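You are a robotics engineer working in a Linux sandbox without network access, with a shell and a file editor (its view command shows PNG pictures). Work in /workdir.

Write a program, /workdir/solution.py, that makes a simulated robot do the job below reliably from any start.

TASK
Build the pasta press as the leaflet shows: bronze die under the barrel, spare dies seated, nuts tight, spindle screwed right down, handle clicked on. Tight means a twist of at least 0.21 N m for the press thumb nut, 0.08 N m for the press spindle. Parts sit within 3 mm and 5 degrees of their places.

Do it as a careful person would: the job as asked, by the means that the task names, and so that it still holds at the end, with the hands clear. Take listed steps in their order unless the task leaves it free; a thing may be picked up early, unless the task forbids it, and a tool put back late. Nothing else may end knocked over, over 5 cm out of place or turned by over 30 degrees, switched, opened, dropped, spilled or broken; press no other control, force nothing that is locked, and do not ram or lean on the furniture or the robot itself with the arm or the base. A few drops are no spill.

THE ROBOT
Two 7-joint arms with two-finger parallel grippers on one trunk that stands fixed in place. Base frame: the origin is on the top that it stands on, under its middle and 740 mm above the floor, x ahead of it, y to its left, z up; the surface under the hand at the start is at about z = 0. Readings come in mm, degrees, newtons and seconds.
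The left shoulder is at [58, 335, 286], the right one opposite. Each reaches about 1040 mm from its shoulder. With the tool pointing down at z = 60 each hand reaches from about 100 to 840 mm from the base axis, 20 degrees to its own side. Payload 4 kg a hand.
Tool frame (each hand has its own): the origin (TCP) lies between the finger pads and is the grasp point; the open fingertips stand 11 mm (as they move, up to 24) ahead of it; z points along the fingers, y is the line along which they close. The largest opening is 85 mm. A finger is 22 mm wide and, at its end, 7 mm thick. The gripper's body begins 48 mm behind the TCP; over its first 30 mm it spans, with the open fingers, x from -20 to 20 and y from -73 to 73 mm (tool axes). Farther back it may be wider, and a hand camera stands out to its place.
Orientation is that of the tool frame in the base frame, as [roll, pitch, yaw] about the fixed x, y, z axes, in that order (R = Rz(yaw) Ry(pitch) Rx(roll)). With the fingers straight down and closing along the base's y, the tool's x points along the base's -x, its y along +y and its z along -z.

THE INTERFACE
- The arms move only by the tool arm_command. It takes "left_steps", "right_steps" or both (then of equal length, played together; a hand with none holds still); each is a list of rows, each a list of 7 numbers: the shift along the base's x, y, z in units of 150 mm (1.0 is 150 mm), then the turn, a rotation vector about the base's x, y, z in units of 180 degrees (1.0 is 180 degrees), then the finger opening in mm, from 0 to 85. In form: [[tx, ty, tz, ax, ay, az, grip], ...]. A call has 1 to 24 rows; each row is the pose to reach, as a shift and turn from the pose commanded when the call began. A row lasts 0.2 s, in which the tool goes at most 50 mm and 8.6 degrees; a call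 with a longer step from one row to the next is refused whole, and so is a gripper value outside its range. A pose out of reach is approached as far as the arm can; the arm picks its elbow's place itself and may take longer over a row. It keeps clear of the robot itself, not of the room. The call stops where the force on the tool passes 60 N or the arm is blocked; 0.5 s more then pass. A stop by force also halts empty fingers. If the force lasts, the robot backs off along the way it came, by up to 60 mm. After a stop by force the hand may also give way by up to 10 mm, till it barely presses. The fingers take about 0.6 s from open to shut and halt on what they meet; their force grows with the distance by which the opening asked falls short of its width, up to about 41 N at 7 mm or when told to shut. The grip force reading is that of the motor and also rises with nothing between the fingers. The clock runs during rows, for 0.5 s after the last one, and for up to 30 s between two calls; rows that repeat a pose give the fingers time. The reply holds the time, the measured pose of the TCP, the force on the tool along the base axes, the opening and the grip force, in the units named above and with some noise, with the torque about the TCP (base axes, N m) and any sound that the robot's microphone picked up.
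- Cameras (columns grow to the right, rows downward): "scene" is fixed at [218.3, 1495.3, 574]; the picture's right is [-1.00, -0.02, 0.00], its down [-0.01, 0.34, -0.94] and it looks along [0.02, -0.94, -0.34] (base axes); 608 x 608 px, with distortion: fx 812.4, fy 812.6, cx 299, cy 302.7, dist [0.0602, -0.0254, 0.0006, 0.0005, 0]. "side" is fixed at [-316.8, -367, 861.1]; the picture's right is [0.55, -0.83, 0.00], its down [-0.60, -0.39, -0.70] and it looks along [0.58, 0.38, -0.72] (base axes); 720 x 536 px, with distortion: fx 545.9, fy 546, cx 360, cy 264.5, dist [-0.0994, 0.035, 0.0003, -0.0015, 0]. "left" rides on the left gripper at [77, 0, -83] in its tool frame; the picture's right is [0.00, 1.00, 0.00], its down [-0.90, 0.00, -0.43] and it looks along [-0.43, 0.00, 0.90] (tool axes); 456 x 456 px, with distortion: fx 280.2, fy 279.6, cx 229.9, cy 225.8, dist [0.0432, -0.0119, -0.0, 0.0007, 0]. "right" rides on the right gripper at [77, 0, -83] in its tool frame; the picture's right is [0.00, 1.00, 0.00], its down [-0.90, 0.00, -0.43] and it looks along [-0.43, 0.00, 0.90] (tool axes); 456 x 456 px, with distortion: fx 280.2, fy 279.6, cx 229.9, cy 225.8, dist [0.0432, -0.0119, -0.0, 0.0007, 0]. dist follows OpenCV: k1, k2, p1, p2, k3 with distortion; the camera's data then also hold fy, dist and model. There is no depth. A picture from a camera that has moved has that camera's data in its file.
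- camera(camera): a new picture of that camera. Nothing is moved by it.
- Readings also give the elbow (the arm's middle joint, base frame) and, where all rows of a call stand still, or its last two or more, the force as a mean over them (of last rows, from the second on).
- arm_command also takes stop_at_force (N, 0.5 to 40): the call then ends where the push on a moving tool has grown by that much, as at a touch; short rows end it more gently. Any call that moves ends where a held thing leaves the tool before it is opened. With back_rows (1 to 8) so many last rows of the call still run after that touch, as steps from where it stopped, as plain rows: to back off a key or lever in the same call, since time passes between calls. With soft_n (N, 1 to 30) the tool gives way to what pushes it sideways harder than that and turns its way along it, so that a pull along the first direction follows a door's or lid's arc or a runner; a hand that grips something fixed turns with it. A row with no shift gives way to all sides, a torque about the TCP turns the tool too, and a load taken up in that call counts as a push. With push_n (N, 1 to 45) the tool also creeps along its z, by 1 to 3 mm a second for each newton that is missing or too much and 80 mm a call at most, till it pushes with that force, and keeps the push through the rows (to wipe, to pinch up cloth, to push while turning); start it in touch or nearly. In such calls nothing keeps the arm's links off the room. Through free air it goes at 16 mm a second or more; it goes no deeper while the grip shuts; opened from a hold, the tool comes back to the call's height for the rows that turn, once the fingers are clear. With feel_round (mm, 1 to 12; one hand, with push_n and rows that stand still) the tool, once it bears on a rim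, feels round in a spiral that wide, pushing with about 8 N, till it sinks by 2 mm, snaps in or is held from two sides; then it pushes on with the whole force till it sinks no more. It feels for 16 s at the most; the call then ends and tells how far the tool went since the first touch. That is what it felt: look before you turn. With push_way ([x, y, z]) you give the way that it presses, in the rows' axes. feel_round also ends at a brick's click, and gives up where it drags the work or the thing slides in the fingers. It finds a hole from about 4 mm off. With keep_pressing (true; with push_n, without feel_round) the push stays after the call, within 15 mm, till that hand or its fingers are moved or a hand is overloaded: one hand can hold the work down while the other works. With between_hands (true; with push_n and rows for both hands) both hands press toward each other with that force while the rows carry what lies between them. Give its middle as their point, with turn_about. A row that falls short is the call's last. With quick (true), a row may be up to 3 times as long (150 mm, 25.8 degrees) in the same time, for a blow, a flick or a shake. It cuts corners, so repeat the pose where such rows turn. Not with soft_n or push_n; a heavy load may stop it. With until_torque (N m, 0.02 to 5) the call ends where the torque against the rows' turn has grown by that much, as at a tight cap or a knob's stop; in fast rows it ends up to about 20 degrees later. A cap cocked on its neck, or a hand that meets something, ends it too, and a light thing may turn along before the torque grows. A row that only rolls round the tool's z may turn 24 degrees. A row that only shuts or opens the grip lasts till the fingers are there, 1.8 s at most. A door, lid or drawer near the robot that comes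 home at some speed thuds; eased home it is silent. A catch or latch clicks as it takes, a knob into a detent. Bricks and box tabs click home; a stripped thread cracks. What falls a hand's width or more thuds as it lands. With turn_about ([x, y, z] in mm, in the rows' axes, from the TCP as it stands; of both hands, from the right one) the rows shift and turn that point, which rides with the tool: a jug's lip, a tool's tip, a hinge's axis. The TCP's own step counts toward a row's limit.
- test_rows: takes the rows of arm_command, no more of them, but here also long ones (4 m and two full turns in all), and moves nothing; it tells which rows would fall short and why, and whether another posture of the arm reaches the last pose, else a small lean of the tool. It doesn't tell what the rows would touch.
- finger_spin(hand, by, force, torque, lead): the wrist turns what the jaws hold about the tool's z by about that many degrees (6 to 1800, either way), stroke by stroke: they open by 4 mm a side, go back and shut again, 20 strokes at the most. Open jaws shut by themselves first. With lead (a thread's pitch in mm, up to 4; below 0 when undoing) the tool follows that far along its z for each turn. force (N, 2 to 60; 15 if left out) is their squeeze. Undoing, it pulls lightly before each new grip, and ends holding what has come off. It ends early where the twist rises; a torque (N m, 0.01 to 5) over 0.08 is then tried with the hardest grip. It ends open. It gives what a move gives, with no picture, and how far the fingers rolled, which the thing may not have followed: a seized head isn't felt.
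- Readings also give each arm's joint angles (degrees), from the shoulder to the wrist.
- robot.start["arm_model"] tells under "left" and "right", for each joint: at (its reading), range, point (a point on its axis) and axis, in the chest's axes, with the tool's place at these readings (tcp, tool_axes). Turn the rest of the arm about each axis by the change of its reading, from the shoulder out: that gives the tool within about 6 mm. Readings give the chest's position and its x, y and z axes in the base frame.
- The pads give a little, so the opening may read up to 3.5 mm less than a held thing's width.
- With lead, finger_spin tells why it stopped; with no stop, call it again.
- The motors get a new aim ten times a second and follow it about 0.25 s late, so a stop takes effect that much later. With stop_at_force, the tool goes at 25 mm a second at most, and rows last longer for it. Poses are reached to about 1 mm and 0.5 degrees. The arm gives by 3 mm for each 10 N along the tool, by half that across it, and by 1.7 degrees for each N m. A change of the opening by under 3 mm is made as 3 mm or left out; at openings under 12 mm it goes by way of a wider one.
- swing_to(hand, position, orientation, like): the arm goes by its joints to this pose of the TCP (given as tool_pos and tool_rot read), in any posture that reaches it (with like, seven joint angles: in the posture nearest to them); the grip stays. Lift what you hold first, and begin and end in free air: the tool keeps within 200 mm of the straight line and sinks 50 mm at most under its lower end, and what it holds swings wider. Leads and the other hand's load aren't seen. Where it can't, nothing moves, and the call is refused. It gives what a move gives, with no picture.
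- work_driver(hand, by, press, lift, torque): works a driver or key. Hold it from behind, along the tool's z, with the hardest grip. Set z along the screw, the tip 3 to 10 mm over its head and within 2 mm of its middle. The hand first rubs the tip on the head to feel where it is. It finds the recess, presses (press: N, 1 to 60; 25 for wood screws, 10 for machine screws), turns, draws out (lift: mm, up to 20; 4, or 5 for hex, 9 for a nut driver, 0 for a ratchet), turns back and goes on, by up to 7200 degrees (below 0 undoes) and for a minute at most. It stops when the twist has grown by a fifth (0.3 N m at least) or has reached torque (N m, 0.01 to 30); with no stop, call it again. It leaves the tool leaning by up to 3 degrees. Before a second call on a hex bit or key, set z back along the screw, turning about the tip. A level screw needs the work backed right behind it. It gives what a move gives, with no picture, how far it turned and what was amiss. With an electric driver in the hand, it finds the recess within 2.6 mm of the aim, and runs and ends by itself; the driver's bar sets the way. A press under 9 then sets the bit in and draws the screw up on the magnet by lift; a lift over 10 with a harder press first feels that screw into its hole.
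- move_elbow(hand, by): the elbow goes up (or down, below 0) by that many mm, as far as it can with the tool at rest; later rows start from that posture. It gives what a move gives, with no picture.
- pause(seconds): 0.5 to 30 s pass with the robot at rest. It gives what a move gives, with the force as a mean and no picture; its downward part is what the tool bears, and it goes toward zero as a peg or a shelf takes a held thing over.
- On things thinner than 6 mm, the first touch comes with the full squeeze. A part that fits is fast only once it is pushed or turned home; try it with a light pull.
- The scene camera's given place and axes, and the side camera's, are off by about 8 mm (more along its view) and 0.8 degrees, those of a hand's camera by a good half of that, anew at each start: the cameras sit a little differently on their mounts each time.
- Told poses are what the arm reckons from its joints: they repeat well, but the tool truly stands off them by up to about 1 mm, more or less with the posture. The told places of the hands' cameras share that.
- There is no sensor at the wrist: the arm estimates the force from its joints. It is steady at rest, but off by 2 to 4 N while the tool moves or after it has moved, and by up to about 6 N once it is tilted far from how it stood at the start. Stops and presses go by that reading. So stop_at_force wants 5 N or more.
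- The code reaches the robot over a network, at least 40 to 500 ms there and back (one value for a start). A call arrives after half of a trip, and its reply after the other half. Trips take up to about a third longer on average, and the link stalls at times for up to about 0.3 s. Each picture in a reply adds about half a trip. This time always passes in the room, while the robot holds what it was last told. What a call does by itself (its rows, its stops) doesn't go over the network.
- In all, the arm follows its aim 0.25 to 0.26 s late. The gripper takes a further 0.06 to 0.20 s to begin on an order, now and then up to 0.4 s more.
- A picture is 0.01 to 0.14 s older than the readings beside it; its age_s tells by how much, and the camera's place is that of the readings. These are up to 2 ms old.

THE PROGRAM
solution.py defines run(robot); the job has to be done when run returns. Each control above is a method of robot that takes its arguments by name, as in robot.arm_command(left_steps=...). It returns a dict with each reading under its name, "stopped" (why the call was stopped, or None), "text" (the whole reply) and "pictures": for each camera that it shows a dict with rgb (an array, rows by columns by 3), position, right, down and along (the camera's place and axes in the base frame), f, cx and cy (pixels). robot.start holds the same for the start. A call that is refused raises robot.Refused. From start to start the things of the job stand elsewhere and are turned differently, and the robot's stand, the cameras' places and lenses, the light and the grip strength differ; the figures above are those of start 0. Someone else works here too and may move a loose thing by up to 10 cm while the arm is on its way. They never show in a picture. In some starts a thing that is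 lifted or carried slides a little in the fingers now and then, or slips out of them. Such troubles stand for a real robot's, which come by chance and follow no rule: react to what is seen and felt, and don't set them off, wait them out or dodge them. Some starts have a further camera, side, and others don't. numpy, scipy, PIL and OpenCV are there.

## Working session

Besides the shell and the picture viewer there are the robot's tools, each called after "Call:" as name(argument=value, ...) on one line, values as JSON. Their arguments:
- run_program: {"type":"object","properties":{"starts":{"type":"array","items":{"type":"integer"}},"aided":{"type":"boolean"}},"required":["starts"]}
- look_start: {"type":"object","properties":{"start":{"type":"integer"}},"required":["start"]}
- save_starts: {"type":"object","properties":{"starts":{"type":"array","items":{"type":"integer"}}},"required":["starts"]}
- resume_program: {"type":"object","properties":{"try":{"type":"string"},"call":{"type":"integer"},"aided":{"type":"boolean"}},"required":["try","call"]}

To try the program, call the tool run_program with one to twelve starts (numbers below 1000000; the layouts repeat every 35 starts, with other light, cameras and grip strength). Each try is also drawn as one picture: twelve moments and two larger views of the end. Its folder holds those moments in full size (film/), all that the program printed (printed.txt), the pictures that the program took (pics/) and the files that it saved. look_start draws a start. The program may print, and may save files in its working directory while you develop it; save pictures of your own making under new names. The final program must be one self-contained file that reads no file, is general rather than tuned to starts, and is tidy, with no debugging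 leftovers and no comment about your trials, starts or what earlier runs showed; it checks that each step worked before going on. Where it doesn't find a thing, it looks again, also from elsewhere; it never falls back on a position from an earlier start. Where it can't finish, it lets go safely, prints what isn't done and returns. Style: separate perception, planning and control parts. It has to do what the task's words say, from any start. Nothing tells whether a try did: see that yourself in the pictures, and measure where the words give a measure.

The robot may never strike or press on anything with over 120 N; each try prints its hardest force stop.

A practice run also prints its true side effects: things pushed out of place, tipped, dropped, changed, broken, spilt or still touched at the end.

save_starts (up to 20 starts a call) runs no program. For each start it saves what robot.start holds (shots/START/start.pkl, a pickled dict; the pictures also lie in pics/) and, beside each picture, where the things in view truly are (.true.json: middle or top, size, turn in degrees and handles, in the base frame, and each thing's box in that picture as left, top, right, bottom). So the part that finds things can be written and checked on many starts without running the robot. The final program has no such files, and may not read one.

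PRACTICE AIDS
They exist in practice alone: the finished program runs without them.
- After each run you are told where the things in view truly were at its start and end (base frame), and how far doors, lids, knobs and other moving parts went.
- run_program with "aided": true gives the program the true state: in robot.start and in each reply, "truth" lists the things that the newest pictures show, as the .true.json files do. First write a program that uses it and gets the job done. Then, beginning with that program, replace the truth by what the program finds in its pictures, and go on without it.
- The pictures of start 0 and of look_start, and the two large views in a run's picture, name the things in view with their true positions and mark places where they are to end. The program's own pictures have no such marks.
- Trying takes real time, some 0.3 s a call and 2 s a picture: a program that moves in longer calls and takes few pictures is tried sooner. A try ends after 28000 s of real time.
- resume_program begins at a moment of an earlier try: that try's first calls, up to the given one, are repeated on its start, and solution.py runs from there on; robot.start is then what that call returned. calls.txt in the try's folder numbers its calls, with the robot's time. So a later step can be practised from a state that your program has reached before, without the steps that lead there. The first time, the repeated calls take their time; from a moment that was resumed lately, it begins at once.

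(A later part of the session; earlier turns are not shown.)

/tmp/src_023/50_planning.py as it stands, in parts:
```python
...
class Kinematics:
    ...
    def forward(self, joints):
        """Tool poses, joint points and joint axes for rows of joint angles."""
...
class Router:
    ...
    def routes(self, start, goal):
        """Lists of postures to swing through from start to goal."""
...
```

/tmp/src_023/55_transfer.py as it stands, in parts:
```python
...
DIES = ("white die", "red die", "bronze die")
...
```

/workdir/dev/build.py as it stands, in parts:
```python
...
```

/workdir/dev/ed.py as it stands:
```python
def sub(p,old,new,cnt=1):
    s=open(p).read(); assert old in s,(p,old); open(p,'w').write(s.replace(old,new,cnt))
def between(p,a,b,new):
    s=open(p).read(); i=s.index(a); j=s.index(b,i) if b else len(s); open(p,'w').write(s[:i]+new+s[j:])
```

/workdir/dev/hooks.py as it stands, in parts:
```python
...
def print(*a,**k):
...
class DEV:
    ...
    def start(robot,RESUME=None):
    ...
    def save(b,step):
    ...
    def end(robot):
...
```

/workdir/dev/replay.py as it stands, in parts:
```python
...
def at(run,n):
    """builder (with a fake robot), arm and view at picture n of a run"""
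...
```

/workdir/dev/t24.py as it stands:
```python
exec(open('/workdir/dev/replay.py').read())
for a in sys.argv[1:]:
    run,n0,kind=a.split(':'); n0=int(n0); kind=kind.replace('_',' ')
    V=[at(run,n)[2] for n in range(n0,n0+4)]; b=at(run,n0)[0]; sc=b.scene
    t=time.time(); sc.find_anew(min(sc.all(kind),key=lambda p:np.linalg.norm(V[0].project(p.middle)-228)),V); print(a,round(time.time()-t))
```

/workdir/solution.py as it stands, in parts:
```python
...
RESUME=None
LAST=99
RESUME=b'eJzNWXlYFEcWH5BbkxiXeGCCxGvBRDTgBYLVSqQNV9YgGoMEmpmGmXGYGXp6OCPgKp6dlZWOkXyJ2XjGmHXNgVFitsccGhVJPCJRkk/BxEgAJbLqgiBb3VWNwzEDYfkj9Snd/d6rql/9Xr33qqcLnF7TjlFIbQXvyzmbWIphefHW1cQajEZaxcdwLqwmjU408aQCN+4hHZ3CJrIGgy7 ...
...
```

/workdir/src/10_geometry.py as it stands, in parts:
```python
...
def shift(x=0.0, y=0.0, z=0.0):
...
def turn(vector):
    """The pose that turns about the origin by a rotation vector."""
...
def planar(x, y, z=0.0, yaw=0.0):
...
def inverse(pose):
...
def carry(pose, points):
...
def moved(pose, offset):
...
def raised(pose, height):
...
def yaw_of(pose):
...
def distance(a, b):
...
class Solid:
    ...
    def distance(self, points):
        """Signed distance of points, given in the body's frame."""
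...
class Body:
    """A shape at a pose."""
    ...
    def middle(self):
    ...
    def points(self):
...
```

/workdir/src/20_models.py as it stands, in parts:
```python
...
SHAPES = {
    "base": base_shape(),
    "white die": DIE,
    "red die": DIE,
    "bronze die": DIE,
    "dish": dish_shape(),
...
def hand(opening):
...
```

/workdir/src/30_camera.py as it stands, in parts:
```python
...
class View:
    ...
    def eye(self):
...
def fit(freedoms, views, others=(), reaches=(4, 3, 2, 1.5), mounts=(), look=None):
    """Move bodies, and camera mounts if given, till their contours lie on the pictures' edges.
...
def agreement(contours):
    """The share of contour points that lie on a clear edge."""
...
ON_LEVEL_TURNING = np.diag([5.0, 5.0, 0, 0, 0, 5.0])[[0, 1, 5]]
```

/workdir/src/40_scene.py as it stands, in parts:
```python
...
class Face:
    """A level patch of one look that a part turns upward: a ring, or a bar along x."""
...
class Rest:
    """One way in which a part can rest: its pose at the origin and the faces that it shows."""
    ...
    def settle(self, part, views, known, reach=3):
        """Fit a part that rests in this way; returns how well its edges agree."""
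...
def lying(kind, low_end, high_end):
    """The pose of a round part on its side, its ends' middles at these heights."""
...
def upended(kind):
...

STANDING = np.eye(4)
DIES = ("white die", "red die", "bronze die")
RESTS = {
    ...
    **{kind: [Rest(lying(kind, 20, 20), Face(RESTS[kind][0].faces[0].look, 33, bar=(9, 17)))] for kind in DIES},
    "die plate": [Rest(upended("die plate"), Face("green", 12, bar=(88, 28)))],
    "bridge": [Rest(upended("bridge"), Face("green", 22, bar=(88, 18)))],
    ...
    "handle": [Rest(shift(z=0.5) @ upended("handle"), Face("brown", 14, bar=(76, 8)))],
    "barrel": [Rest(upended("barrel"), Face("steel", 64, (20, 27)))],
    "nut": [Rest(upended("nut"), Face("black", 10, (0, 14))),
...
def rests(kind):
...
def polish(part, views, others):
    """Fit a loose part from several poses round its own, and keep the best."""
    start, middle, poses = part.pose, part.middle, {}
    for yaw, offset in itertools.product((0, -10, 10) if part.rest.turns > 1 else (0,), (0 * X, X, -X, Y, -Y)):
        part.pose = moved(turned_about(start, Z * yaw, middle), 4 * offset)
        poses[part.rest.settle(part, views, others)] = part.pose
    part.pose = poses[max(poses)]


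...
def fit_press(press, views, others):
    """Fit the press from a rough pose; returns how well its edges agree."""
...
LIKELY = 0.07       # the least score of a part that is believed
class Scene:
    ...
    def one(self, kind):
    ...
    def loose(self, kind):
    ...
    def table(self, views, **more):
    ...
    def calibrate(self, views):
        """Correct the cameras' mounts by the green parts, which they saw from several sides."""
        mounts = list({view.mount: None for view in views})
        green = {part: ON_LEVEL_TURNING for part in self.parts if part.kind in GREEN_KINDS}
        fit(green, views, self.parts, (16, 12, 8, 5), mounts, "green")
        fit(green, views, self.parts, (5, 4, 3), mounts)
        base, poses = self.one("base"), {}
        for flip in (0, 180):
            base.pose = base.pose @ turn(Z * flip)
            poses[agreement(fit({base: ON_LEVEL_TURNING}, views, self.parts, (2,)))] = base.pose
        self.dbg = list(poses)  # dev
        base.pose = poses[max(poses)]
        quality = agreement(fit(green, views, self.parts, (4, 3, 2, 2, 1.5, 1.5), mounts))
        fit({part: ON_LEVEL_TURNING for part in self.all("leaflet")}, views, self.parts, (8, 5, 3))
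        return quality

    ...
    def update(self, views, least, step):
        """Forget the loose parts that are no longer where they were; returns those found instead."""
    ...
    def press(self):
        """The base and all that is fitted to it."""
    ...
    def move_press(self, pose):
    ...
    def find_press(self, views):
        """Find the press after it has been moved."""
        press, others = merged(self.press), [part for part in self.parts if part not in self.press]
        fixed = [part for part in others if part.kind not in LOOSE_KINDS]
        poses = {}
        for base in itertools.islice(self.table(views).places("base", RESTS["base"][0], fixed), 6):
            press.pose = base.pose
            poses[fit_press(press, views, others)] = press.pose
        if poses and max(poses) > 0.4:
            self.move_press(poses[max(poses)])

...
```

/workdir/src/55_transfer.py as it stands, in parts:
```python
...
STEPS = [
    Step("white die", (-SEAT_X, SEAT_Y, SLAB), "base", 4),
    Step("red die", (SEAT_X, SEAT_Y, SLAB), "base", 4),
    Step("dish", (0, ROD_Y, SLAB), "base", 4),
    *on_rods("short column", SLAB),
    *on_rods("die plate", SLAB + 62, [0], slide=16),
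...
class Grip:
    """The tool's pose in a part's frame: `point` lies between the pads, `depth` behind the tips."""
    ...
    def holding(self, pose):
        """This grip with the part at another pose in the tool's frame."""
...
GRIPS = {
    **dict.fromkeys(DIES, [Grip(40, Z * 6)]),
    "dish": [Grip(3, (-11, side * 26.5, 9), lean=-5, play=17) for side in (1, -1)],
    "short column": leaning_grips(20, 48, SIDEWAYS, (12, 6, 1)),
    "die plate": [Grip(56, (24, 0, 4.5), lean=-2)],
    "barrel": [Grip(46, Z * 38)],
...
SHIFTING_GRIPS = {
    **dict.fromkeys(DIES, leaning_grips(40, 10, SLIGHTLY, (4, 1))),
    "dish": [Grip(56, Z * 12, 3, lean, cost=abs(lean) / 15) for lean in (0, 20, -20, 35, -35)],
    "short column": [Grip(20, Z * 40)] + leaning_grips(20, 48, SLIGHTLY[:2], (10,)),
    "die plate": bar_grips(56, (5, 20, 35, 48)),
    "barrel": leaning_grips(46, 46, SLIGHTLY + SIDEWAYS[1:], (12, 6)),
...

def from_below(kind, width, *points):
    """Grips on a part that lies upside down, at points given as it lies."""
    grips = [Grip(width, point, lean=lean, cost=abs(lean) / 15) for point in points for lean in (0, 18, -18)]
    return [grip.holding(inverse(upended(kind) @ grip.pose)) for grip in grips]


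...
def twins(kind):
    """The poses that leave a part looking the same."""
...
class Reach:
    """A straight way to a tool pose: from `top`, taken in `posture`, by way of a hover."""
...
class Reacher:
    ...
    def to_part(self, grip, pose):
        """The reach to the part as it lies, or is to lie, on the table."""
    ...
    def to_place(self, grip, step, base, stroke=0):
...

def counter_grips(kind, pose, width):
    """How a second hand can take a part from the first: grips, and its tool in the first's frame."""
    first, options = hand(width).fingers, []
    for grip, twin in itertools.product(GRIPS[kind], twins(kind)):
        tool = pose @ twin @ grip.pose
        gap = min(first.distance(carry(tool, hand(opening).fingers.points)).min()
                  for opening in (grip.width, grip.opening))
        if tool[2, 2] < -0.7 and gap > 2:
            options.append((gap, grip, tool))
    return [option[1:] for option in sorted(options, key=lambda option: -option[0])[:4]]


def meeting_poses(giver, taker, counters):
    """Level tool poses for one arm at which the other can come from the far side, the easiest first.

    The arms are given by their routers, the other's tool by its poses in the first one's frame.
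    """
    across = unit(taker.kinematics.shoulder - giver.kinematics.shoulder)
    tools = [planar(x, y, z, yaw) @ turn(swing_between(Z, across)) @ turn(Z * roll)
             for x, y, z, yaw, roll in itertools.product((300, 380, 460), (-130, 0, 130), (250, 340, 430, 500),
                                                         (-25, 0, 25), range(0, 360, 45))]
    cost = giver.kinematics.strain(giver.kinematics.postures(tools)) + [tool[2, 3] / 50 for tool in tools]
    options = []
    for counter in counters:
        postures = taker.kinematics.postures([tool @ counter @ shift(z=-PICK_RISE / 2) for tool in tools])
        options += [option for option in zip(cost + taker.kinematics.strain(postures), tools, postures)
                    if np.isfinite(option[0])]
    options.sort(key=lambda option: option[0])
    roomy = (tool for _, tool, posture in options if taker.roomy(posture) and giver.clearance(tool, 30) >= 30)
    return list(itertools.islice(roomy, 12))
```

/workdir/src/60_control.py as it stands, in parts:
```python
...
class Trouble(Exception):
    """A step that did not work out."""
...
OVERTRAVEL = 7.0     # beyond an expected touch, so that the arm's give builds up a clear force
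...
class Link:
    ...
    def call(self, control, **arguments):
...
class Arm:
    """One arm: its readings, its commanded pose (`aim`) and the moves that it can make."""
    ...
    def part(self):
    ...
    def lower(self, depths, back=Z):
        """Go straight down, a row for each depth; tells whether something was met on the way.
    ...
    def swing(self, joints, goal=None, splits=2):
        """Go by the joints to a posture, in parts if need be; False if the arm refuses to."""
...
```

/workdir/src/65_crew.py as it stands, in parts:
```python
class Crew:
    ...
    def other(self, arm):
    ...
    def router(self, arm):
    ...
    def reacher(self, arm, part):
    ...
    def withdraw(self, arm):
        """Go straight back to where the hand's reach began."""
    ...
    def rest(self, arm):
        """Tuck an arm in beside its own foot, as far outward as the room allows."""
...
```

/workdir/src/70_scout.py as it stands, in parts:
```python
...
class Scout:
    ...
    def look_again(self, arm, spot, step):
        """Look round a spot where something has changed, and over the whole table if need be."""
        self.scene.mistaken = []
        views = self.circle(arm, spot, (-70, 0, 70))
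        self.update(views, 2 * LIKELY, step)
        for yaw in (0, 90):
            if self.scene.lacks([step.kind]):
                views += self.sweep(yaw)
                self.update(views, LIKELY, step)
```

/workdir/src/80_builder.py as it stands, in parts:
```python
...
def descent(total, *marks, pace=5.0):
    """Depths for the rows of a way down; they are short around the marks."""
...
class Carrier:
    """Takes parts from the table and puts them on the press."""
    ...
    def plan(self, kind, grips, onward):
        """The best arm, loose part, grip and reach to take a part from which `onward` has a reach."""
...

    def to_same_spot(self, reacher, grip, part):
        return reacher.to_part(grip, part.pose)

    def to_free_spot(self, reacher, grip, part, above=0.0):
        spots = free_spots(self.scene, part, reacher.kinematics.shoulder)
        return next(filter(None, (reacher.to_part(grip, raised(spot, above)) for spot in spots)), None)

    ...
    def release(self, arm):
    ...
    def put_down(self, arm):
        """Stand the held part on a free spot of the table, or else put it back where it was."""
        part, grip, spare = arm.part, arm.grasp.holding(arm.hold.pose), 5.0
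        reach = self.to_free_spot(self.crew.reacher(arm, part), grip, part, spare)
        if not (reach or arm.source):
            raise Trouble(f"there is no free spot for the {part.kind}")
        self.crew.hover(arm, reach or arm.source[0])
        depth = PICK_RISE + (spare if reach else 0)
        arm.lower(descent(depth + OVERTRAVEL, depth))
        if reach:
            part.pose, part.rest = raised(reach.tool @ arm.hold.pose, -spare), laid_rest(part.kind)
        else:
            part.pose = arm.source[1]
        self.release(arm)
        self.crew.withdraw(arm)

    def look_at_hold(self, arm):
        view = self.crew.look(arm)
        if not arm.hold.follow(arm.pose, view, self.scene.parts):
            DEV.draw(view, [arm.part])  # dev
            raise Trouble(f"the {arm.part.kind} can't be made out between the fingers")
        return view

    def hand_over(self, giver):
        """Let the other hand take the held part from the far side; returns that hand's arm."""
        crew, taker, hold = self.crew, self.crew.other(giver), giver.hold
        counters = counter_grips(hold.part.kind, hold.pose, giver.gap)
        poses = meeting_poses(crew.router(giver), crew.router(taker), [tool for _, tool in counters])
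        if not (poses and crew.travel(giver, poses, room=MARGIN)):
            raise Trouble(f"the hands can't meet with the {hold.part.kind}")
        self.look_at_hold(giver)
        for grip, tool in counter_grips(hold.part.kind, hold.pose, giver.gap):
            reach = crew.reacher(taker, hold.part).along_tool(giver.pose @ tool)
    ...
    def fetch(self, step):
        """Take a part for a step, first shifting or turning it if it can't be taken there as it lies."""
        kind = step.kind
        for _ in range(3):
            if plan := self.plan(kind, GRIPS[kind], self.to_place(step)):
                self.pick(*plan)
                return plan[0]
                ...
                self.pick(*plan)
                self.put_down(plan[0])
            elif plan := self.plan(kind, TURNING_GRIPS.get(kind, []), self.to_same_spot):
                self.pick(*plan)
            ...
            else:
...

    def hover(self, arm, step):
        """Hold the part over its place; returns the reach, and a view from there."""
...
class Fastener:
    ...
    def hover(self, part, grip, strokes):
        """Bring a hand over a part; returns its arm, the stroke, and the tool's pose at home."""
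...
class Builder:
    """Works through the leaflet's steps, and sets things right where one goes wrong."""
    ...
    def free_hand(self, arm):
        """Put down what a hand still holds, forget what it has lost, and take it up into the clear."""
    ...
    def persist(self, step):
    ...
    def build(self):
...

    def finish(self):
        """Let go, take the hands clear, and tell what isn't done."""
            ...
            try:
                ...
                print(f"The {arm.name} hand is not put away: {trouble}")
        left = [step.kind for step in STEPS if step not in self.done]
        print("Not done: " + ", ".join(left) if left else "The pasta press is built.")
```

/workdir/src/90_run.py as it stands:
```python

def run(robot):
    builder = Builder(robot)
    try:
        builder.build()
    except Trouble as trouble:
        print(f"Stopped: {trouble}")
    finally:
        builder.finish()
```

```bash
cd /workdir && cat > /tmp/e.py <<'E'
exec(open('/workdir/dev/ed.py').read())
p='/workdir/src/40_scene.py'
sub(p,"        poses[part.rest.settle(part, views, others)] = part.pose\n","        quality = part.rest.settle(part, views, others)\n        poses[quality] = part.pose\n")
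sub(p,"            poses[fit_press(press, views, others)] = press.pose\n","            quality = fit_press(press, views, others)\n            poses[quality] = press.pose\n")
sub(p,"            poses[agreement(fit({base: ON_LEVEL_TURNING}, views, self.parts, (2,)))] = base.pose\n","            quality = agreement(fit({base: ON_LEVEL_TURNING}, views, self.parts, (2,)))\n            poses[quality] = base.pose\n")
sub(p,"        self.dbg = list(poses)  # dev\n","")
E
python3 /tmp/e.py; grep -n "\] = " src/*.py | grep "(" | grep -v "\[:" | head; python3 dev/t24.py  025_start0:{31:handle,57:dish,66:dish,77:barrel,86:barrel}
```

```text
src/10_geometry.py:137:        ray[np.abs(ray) < 1e-9] = 1e-9
src/10_geometry.py:264:            hidden[near] = self.shape.hides(carry(back, eye), carry(back, points[near]), grow)
src/30_camera.py:114:                shown[shown] = ~other.hides(self.eye, points[shown], 0.7)
src/50_planning.py:78:        joints[~(reached & self.allows(joints))] = np.nan
src/50_planning.py:269:                known[key] = a is b or ((b is goal or self.roomy(b)) and self.free(a, b))
src/55_transfer.py:207:                rooms[i] = self.room(grip, tools[i], np.linspace(0, rise, 2 + int(rise / 18)))
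    anew [(0, 0, 0.26, 0.37, 156), (1, 14, 0.19, 0.27, 66), (1, 0, 0.18, 0.25, 48), (0, 14, 0.07, 0.14, -49)] ['']
025_start0:31:handle 7
    anew [(1, 0, 0.43, 0.53, 105), (0, 0, 0.25, 0.31, 65), (1, 14, 0.12, 0.15, 9), (0, 14, 0.15, 0.19, 6)] ['err[-1.7  0.3  0. ] yaw-0.0 tilt180']
025_start0:57:dish 8
    anew [(0, 0, 0.5, 0.66, 254), (1, 0, 0.64, 0.85, 194), (0, 14, 0.2, 0.24, 24), (1, 14, 0.19, 0.24, 11)] ['err[-0.9  0.9  0. ] yaw0.4']
025_start0:66:dish 9
    anew [(2, 0, 0.33, 0.45, 150), (0, 14, 0.07, 0.24, 33), (0, 0, 0.1, 0.22, 29), (2, 14, 0.06, 0.21, 6)] ['err[-0.6 -0.5  0. ] tilt180']
025_start0:77:barrel 2
    anew [(1, 0, 0.12, 0.22, 195), (1, 0, 0.07, 0.12, 33), (1, 14, 0.08, 0.15, 28), (1, 14, 0.09, 0.15, -20)] ['err[-0.2  1.   0.2] tilt94']
025_start0:86:barrel 9
```

```bash
cd /workdir && cat > /tmp/e.py <<'E'
exec(open('/workdir/dev/ed.py').read())
p='/workdir/src/40_scene.py'
sub(p,'''STANDING = np.eye(4)
''','''def on_edge(kind, level, tilt=0.0):
    """The pose of a long part that is tipped on its side, with its z = `level` over the origin."""
    pose = turn(Y * tilt) @ turn(X * 90) @ shift(z=-level)
    return raised(pose, -carry(pose, SHAPES[kind].points)[:, 2].min())


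STANDING = np.eye(4)
''')
between(p,'    "die plate": [Rest(upended','    "barrel": [Rest(upended','''    "die plate": [Rest(upended("die plate"), Face("green", 12, bar=(88, 28))),
                  Rest(on_edge("die plate", 6), Face("green", 50, bar=(88, 7)), turns=360)],
    "bridge": [Rest(upended("bridge"), Face("green", 22, bar=(88, 18))),
               Rest(on_edge("bridge", 6), Face("green", 32, bar=(88, 7)), turns=360)],
    "dish": [Rest(upended("dish"), Face("pale", 16, bar=(53, 28)), outline="pale"),
             Rest(on_edge("dish", 12), Face("pale", 48, bar=(53, 13)), turns=360, outline="pale")],
    "handle": [Rest(shift(z=0.5) @ upended("handle"), Face("brown", 14, bar=(76, 8)))]
    + [Rest(on_edge("handle", 21.5, tilt), Face("brown", 18, bar=(76, 8)), turns=360) for tilt in (-4, 4)],
''')
p='/workdir/src/55_transfer.py'
between(p,'def from_below(','BARS = ','''def end_grips(lies, width, out, *heights):
    """Grips on a part that lies in a pose, so far out from its middle and at heights over the table."""
    grips = [Grip(width, (side * out, 0, height), 0, lean, 90 - 90 * side, cost=abs(lean) / 15)
             for height in heights for lean in (0, 18, -18) for side in (1, -1)]
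    return [grip.holding(inverse(grip.pose) @ lies) for grip in grips]


# Grips on an overturned part that leave room for the other hand to take it the right way up.
TURNING_GRIPS = {
    "dish": end_grips(upended("dish"), 56, 33, 12) + end_grips(on_edge("dish", 12), 24, 33, 34),
    "die plate": end_grips(upended("die plate"), 56, 35, 5) + end_grips(on_edge("die plate", 6), 12, 35, 34),
    "barrel": end_grips(upended("barrel"), 54, 0, 52),
    "bridge": end_grips(upended("bridge"), 36, 42, 8) + end_grips(on_edge("bridge", 6), 12, 45, 14),
    "nut": end_grips(upended("nut"), 28, 0, 2, 5),
    "handle": end_grips(upended("handle"), 16, 42, 2, 5) + end_grips(on_edge("handle", 21.5), 16, 45, 6, 9),
}
''')
between(p,'def counter_grips(','def meeting_poses','''def counter_grips(kind, pose, width):
    """How a second hand can take a part from the first: grips, and its tool in the first's frame."""
    first, options = hand(width).whole, []
    for grip, twin in itertools.product(GRIPS[kind], twins(kind)):
        tool = pose @ twin @ grip.pose
        if tool[2, 2] < 0.4:
            way = [(grip.width, 0)] + [(grip.opening, back) for back in (0, 20, 45)]
            gap = min(first.distance(carry(tool @ shift(z=-back), hand(opening).whole.points)).min()
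                      for opening, back in way)
            options.append((gap, grip, tool))
    return [option[1:] for option in sorted(options, key=lambda option: -option[0])[:4] if option[0] > 2]


''')
sub(p,"Level tool poses for one arm at which the other can come from the far side, the easiest first.","Level tool poses for one arm at which the other can meet it, the easiest first.")
p='/workdir/src/80_builder.py'
sub(p,'''        arm.lower(descent(depth + OVERTRAVEL, depth))
        if reach:
''','''        arm.lower(descent(depth + OVERTRAVEL, depth))
        if reach and arm.pose[2, 3] > reach.tool[2, 3] + spare:
            self.scene.unknown.append(Body(part.shape, reach.tool @ arm.hold.pose))
            raise Trouble(f"the {part.kind} met something on its way down to the table")
        if reach:
''')
sub(p,"Let the other hand take the held part from the far side; returns that hand's arm.","Let the other hand take the held part, the right way up; returns that hand's arm.")
sub(p,'''    def look_at_hold(''','''    def let_go(self, arm):
        """Lower the held part straight down till it meets something, and leave it there."""
        height = max(Body(arm.part.shape, arm.pose @ arm.hold.pose).points[:, 2].min(), 0)
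        arm.reach = Reach(raised(arm.aim, -1), arm.aim, arm.joints)
        arm.lower(descent(height + OVERTRAVEL, height))
        self.release(arm)
        self.crew.withdraw(arm)

    def look_at_hold(''')
between(p,'    def finish(self):','        left = [','''    def put_away(self, arm):
        try:
            self.free_hand(arm)
        except Trouble:
            if arm.hold and arm.holding:
                self.carrier.let_go(arm)
        self.crew.rest(arm)

    def finish(self):
        """Let go, take the hands clear, and tell what isn't done."""
        for arm in sorted(self.crew.working, key=lambda arm: bool(arm.hold)):
            try:
                if arm in self.crew.working:
                    self.put_away(arm)
            except Trouble as trouble:
                print(f"The {arm.name} hand is not put away: {trouble}")
''')
sub('/workdir/src/70_scout.py','        self.scene.mistaken = []\n','        self.scene.mistaken, self.scene.unknown = [], []\n')
open('/workdir/src/90_run.py','w').write('''

def run(robot):
    builder = Builder(robot)
    try:
        builder.build()
    except Exception as error:      # whatever stops the job, the hands still have to be freed
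        print(f"Stopped: {error}")
    builder.finish()
''')
E
python3 /tmp/e.py; cat > dev/t25.py <<'E'
exec(open('/workdir/dev/replay.py').read())
b,arm,v=at('025_start0',57); c=b.carrier; sc=b.scene; crew=b.crew
for a in crew.arms: a.hold=None; crew.rest(a)
Arm.check_hold=lambda s:None
for kind in ('dish','die plate','bridge','handle','nut','barrel','red die','piston','long column','short column','spindle'):
    part=sc.loose(kind)[0]; keep=part.pose
    for i,rest in enumerate(rests(kind)):
        if i==0 and kind!='spindle': continue
        out=[]
        for yaw in (0,70,140,250):
            part.pose=planar(440,200+0*yaw,0,yaw)@rest.pose; part.rest=rest
            saved=list(sc.parts); sc.parts=[p for p in saved if p is part or (np.linalg.norm(p.middle[:2]-part.middle[:2])>130 and p.kind!=kind)]
            import io,contextlib
            with contextlib.redirect_stdout(io.StringIO()):
                st=[s for s in STEPS if s.kind==kind][0]
                if c.plan(kind,GRIPS[kind],c.to_place(st)): r='direct'
                elif c.plan(kind,GRIPS[kind]+SHIFTING_GRIPS[kind],c.to_free_spot): r='shift'
                elif plan:=c.plan(kind,TURNING_GRIPS.get(kind,[]),c.to_same_spot):
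                    g,_,grip,_=plan; C=counter_grips(kind,inverse(grip.pose),grip.width); t=crew.other(g)
                    P=meeting_poses(crew.router(g),crew.router(t),[x for _,x in C]); r=f'turn{len(C)}/{len(P)}'
                else: r='NONE'
            out.append(r); sc.parts=saved
        print(kind,i,out,flush=True)
    part.pose=keep
E
time OMP_NUM_THREADS=1 python3 dev/t25.py
```

```text
dish 1 ['turn2/12', 'turn2/12', 'turn2/12', 'turn2/12']
dish 2 ['turn3/12', 'turn3/12', 'turn3/12', 'turn3/12']
die plate 1 ['turn1/12', 'turn1/12', 'turn1/12', 'turn1/12']
die plate 2 ['turn1/12', 'turn1/12', 'turn1/12', 'turn1/12']Traceback (most recent call last):
  File "/workdir/dev/t25.py", line 6, in <module>
    part=sc.loose(kind)[0]; keep=part.pose
         ~~~~~~~~~~~~~~^^^
IndexError: list index out of range

real	0m6.206s
user	0m5.747s
sys	0m0.159s
```

```bash
cd /workdir && sed -i "s/^Arm.check_hold=lambda s:None/Arm.check_hold=lambda s:None; sc.parts.append(Part('bridge',planar(280,100,0,20)))/" dev/t25.py && time OMP_NUM_THREADS=1 python3 dev/t25.py
```

```text
dish 1 ['turn2/12', 'turn2/12', 'turn2/12', 'turn2/12']
dish 2 ['turn3/12', 'turn3/12', 'turn3/12', 'turn3/12']
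die plate 1 ['turn1/12', 'turn1/12', 'turn1/12', 'turn1/12']
die plate 2 ['turn1/12', 'turn1/12', 'turn1/12', 'turn1/12']
bridge 1 ['turn2/12', 'turn2/12', 'turn2/12', 'turn2/12']
bridge 2 ['turn2/12', 'turn2/12', 'turn2/12', 'turn2/12']
handle 1 ['turn2/12', 'turn2/12', 'turn2/12', 'turn2/12']
handle 2 ['turn2/12', 'turn2/12', 'turn2/12', 'turn2/12']
handle 3 ['turn2/12', 'turn2/12', 'turn2/12', 'turn2/12']
nut 1 ['turn2/12', 'turn2/12', 'turn2/12', 'turn2/12']
nut 2 ['NONE', 'shift', 'NONE', 'shift']
barrel 1 ['shift', 'shift', 'NONE', 'shift']
barrel 2 ['turn4/12', 'turn4/12', 'turn4/12', 'turn4/12']
red die 1 ['NONE', 'shift', 'shift', 'shift']
piston 1 ['shift', 'shift', 'NONE', 'shift']
long column 1 ['direct', 'direct', 'direct', 'direct']
long column 2 ['shift', 'shift', 'shift', 'shift']
short column 1 ['direct', 'direct', 'direct', 'direct']
short column 2 ['direct', 'direct', 'direct', 'direct']
spindle 0 ['direct', 'direct', 'direct', 'direct']
spindle 1 ['direct', 'direct', 'direct', 'direct']
spindle 2 ['direct', 'direct', 'direct', 'direct']
real	0m51.842s
user	0m50.520s
sys	0m0.123s
```

```bash
cd /workdir && cat > /tmp/e.py <<'E'
exec(open('/workdir/dev/ed.py').read())
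p='/workdir/src/55_transfer.py'
between(p,'TURNING_GRIPS = {','BARS = ','''TURNING_GRIPS = {
    **dict.fromkeys(DIES, end_grips(lying("red die", 20, 20), 40, 0, 13)),
    "dish": end_grips(upended("dish"), 56, 33, 12) + end_grips(on_edge("dish", 12), 24, 33, 34),
    "short column": end_grips(lying("short column", 10, 10), 20, 16, 4),
    "die plate": end_grips(upended("die plate"), 56, 35, 5) + end_grips(on_edge("die plate", 6), 12, 35, 34),
    "barrel": end_grips(upended("barrel"), 54, 0, 52) + end_grips(lying("barrel", 27.5, 23), 46, 10, 18),
    "piston": end_grips(lying("piston", 19.9, 8.9), 18, 8, 8),
    "long column": end_grips(lying("long column", 8, 8), 16, 10, 2.5),
    "bridge": end_grips(upended("bridge"), 36, 42, 8) + end_grips(on_edge("bridge", 6), 12, 45, 14),
    "nut": end_grips(upended("nut"), 28, 0, 2, 5) + end_grips(lying("nut", 14, 14), 28, 2, 8),
    "spindle": end_grips(lying("spindle", 7, 17), 14, 10, 4),
    "handle": end_grips(upended("handle"), 16, 42, 2, 5) + end_grips(on_edge("handle", 21.5), 16, 45, 6, 9),
}
''')
p='/workdir/src/80_builder.py'
between(p,'    def to_same_spot(','    def to_free_spot','''    def to_other_hand(self, reacher, grip, part):
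        """If the other hand can take a part over from a grip, the reach that would put it back."""
        return counter_grips(part.kind, inverse(grip.pose), grip.width) and reacher.to_part(grip, part.pose)

''')
sub(p,"self.plan(kind, TURNING_GRIPS.get(kind, []), self.to_same_spot)","self.plan(kind, TURNING_GRIPS[kind], self.to_other_hand)")
E
python3 /tmp/e.py; sed -i 's/c.to_same_spot/c.to_other_hand/; s/if c.plan(kind,GRIPS\[kind\],c.to_place(st))/if 0/; s/elif c.plan(kind,GRIPS\[kind\]+SHIFTING_GRIPS\[kind\],c.to_free_spot)/elif 0/' dev/t25.py;  time OMP_NUM_THREADS=1 python3 dev/t25.py
```

```text
dish 1 ['turn2/12', 'turn2/12', 'turn2/12', 'turn2/12']
dish 2 ['turn3/12', 'turn3/12', 'turn3/12', 'turn3/12']
die plate 1 ['turn1/12', 'turn1/12', 'turn1/12', 'turn1/12']
die plate 2 ['turn1/12', 'turn1/12', 'turn1/12', 'turn1/12']
bridge 1 ['turn2/12', 'turn2/12', 'turn2/12', 'turn2/12']
bridge 2 ['turn2/12', 'turn2/12', 'turn2/12', 'turn2/12']
handle 1 ['turn2/12', 'turn2/12', 'turn2/12', 'turn2/12']
handle 2 ['turn2/12', 'turn2/12', 'turn2/12', 'turn2/12']
handle 3 ['turn2/12', 'turn2/12', 'turn2/12', 'turn2/12']
nut 1 ['turn2/12', 'turn2/12', 'turn2/12', 'turn2/12']
nut 2 ['turn2/12', 'turn2/12', 'turn2/12', 'turn2/12']
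barrel 1 ['turn2/12', 'turn2/12', 'turn4/12', 'turn2/12']
barrel 2 ['turn4/12', 'turn4/12', 'turn4/12', 'turn4/12']
red die 1 ['turn4/12', 'turn4/12', 'turn4/12', 'turn4/12']
piston 1 ['turn4/12', 'turn4/12', 'turn4/12', 'turn4/12']
long column 1 ['NONE', 'NONE', 'NONE', 'NONE']
long column 2 ['turn4/12', 'turn4/12', 'turn4/12', 'turn4/12']
short column 1 ['NONE', 'NONE', 'NONE', 'NONE']
short column 2 ['turn4/12', 'turn4/12', 'turn4/12', 'turn4/12']
spindle 0 ['turn4/12', 'turn4/12', 'turn4/12', 'turn4/12']
Still running in the background as job /tmp/bash_jobs.1000/2fc52b0def0c (pid 18534).
```

```bash
cd /workdir && kill -- -$(cat /tmp/bash_jobs.1000/2fc52b0def0c/pid); sed -i 's/itertools.product(GRIPS\[kind\], twins(kind)):/itertools.product(GRIPS[kind][:2], twins(kind)):/' src/55_transfer.py; sed -i "s/^for kind in (.*/for kind in ('red die','short column','spindle'):/" dev/t25.py; time OMP_NUM_THREADS=1 timeout 400 python3 dev/t25.py
```

```text
red die 1 ['turn4/12', 'turn4/12', 'turn4/12', 'turn4/12']
short column 1 ['NONE', 'NONE', 'NONE', 'NONE']
short column 2 ['turn4/12', 'turn4/12', 'turn4/12', 'turn4/12']
spindle 0 ['turn4/12', 'turn4/12', 'turn4/12', 'turn4/12']
spindle 1 ['turn4/12', 'turn4/12', 'turn4/12', 'turn4/12']
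spindle 2 ['turn3/12', 'turn3/12', 'turn3/12', 'turn3/12']
real	1m4.385s
user	1m3.815s
sys	0m0.093s
```

```bash
cd /workdir && cat > dev/t26.py <<'E'
exec(open('/workdir/dev/replay.py').read())
run,n0,cnt,stp=sys.argv[1],int(sys.argv[2]),int(sys.argv[3]),int(sys.argv[4])
V=[at(run,n)[2] for n in range(n0,n0+cnt)]
for off in ((70,-60,20),(-30,20,-10),(10,8,3),(0,95,40)):
    b=at(run,n0)[0]; sc=b.scene; true=sc.one('base').pose
    sc.move_press(moved(true@turn(Z*off[2]),(*off[:2],0)))
    t=time.time(); f=sc.update(V,2*LIKELY,STEPS[stp]); print('==>',off,np.round(sc.one('base').pose[:2,3]-true[:2,3],1),round(yaw_of(sc.one('base').pose@inverse(true)),1),round(time.time()-t),'s')
E
OMP_NUM_THREADS=1 python3 dev/t26.py 023_start9 112 3 15 & OMP_NUM_THREADS=1 python3 dev/t26.py 025_start0 49 3 11 > /tmp/o2; wait; cat /tmp/o2
```

```text
    press [ 70. -60.] 20.0 err[ 70.1 -59.5   0. ] yaw19.7
    q 0.05 1146 wider 0.08    press [-70.   59.8] -20.08 err[0.1 0.2 0. ] yaw-0.4
    fitted handle 0.13 32 [0.1 0.6] 0.0  None
    found [('handle', array([456., 208.,  16.]), 0.32, '')] lacks []
==> (70, -60, 20) [ 0.  -0.2] -0.1 16 s
    press [-30.  20.] -10.0 err[-29.9  20.5   0. ] yaw-10.3
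    q 0.08 1754 wider 0.14    press [ 30.  -20.2] 9.92 err[0.1 0.2 0. ] yaw-0.4
    fitted handle 0.13 32 [0.1 0.6] 0.0  None
    found [('handle', array([456., 208.,  16.]), 0.32, '')] lacks []
==> (-30, 20, -10) [ 0.  -0.2] -0.1 16 s
    press [10.  8.] 3.0 err[10.1  8.5  0. ] yaw2.7
    q 0.18 1480 wider 0.59    press [-10.   -8.2] -3.08 err[0.1 0.2 0. ] yaw-0.4
    fitted handle 0.13 32 [0.1 0.6] 0.01  None
    found [('handle', array([456., 208.,  16.]), 0.32, '')] lacks []
==> (10, 8, 3) [ 0.  -0.2] -0.1 7 s
    press [ 0. 95.] 40.0 err[ 0.1 95.5  0. ] yaw39.7
    q 0.04 2654 wider 0.04    press [  0.  -95.2] -40.08 err[0.1 0.2 0. ] yaw-0.4
    fitted handle 0.13 32 [0.1 0.6] 0.0  None
    found [('handle', array([456., 208.,  16.]), 0.32, '')] lacks []
==> (0, 95, 40) [ 0.  -0.2] -0.1 17 s
    press [ 70. -60.] 20.0 err[ 68.9 -59.    0. ] yaw20.0
    q 0.08 1274 wider 0.12    press [-70.2  60.2] -20.09 err[-1.2  1.2  0. ] yaw-0.1
    fitted bridge 0.03 254 [0. 0.] 0.11 err[-11.4 160.7 183. ] yaw-7.9 tilt90 0.0
    found [('bridge', array([284., 101.,  18.]), 0.33, 'err[-0.2  1.  -0. ] yaw-0.3 tilt90')] lacks []
==> (70, -60, 20) [-0.2  0.2] -0.1 5 s
    press [-30.  20.] -10.0 err[-31.1  21.    0. ] yaw-10.0
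    q 0.13 1105 wider 0.56    press [ 29.8 -19.8] 9.91 err[-1.3  1.3  0. ] yaw-0.1
    fitted bridge 0.04 256 [0.1 0.1] 0.14 err[-11.4 160.8 183. ] yaw-7.9 tilt90 0.0
    found [('bridge', array([284., 101.,  18.]), 0.33, 'err[-0.2  1.  -0. ] yaw-0.3 tilt90')] lacks []
==> (-30, 20, -10) [-0.2  0.2] -0.1 4 s
    press [10.  8.] 3.0 err[8.9 9.  0. ] yaw3.0
    q 0.13 1368 wider 0.56    press [-10.2  -7.8] -3.09 err[-1.2  1.2  0. ] yaw-0.1
    fitted bridge 0.03 255 [ 0.1 -0. ] 0.1 err[-11.3 160.7 183. ] yaw-8.0 tilt90 0.0
    found [('bridge', array([284., 101.,  18.]), 0.33, 'err[-0.2  1.  -0. ] yaw-0.3 tilt90')] lacks []
==> (10, 8, 3) [-0.2  0.2] -0.1 4 s
    press [ 0. 95.] 40.0 err[-1.1 96.   0. ] yaw40.0
    q 0.03 796 wider 0.06    press [ -0.2 -94.8] -40.09 err[-1.2  1.2  0. ] yaw-0.1
    fitted bridge 0.03 253 [ 0.1 -0. ] 0.1 err[-11.3 160.7 183. ] yaw-8.0 tilt90 0.0
    found [('bridge', array([284., 101.,  18.]), 0.33, 'err[-0.2  1.  -0. ] yaw-0.3 tilt90')] lacks []
==> (0, 95, 40) [-0.2  0.2] -0.1 5 s
```

```bash
cd /workdir && cat > dev/run_drop.py <<'E'
def inject(b):
    rng=np.random.default_rng(int(abs(b.crew.link.robot.start['left_joint angles'][0]*100))+SEED+DEV.calls); hover=Carrier.hover; tried=set()
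    def dropping(self,arm,step):
        if step not in tried:
            tried.add(step)
            reach=self.crew.reacher(arm,arm.part).to_place(arm.grasp,step,self.scene.one('base'))
            way=reach and next(self.crew.router(arm).routes(arm.joints,reach.posture),None)
            if way and rng.random()<P:
                way=np.array([arm.joints]+way); tools=arm.kinematics.forward(way)[0]
                s=np.cumsum([0]+[distance(a,c)+1 for a,c in zip(tools,tools[1:])]); u=rng.random()*s[-1]; i=np.searchsorted(s,u)
                for j in way[1:i]: arm.swing(j)
                arm.swing(way[i-1]+(way[i]-way[i-1])*(u-s[i-1])/(s[i]-s[i-1]))
                print('  DROP',step.kind,(arm.pose@arm.hold.pose)[:3,3].round(),'share %.2f'%(u/s[-1]),'n',DEV.n)
                h,arm.hold=arm.hold,None; arm.grip(arm.grasp.width+12); arm.link.call('pause',seconds=1.0); arm.hold=h; arm.grip(0)
        return hover(self,arm,step)
    Carrier.hover=dropping
def run(robot):
    b,first=DEV.start(robot,RESUME); inject(b)
    try:
        try:
            if first is None: b.build()
            else:
                b.done=STEPS[:first]
                for i in range(first,min(LAST+1,len(STEPS))):
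                    DEV.save(b,i); b.persist(STEPS[i]); b.done.append(STEPS[i])
        except Trouble as t: print('Stopped:',t)
        b.finish()
    except Exception: traceback.print_exc(file=_out); traceback.print_exc(file=__import__('sys').stdout)
    finally: DEV.end(robot)
E
python3 dev/build.py dev/run_drop.py P=0.5 SEED=0; rm -rf /tmp/src_026; cp -r src /tmp/src_026; df -h /workdir | tail -1; du -sh runs
```

```text
/dev/vda        252G  3.4G   78G   5% /
1.8G	runs
```

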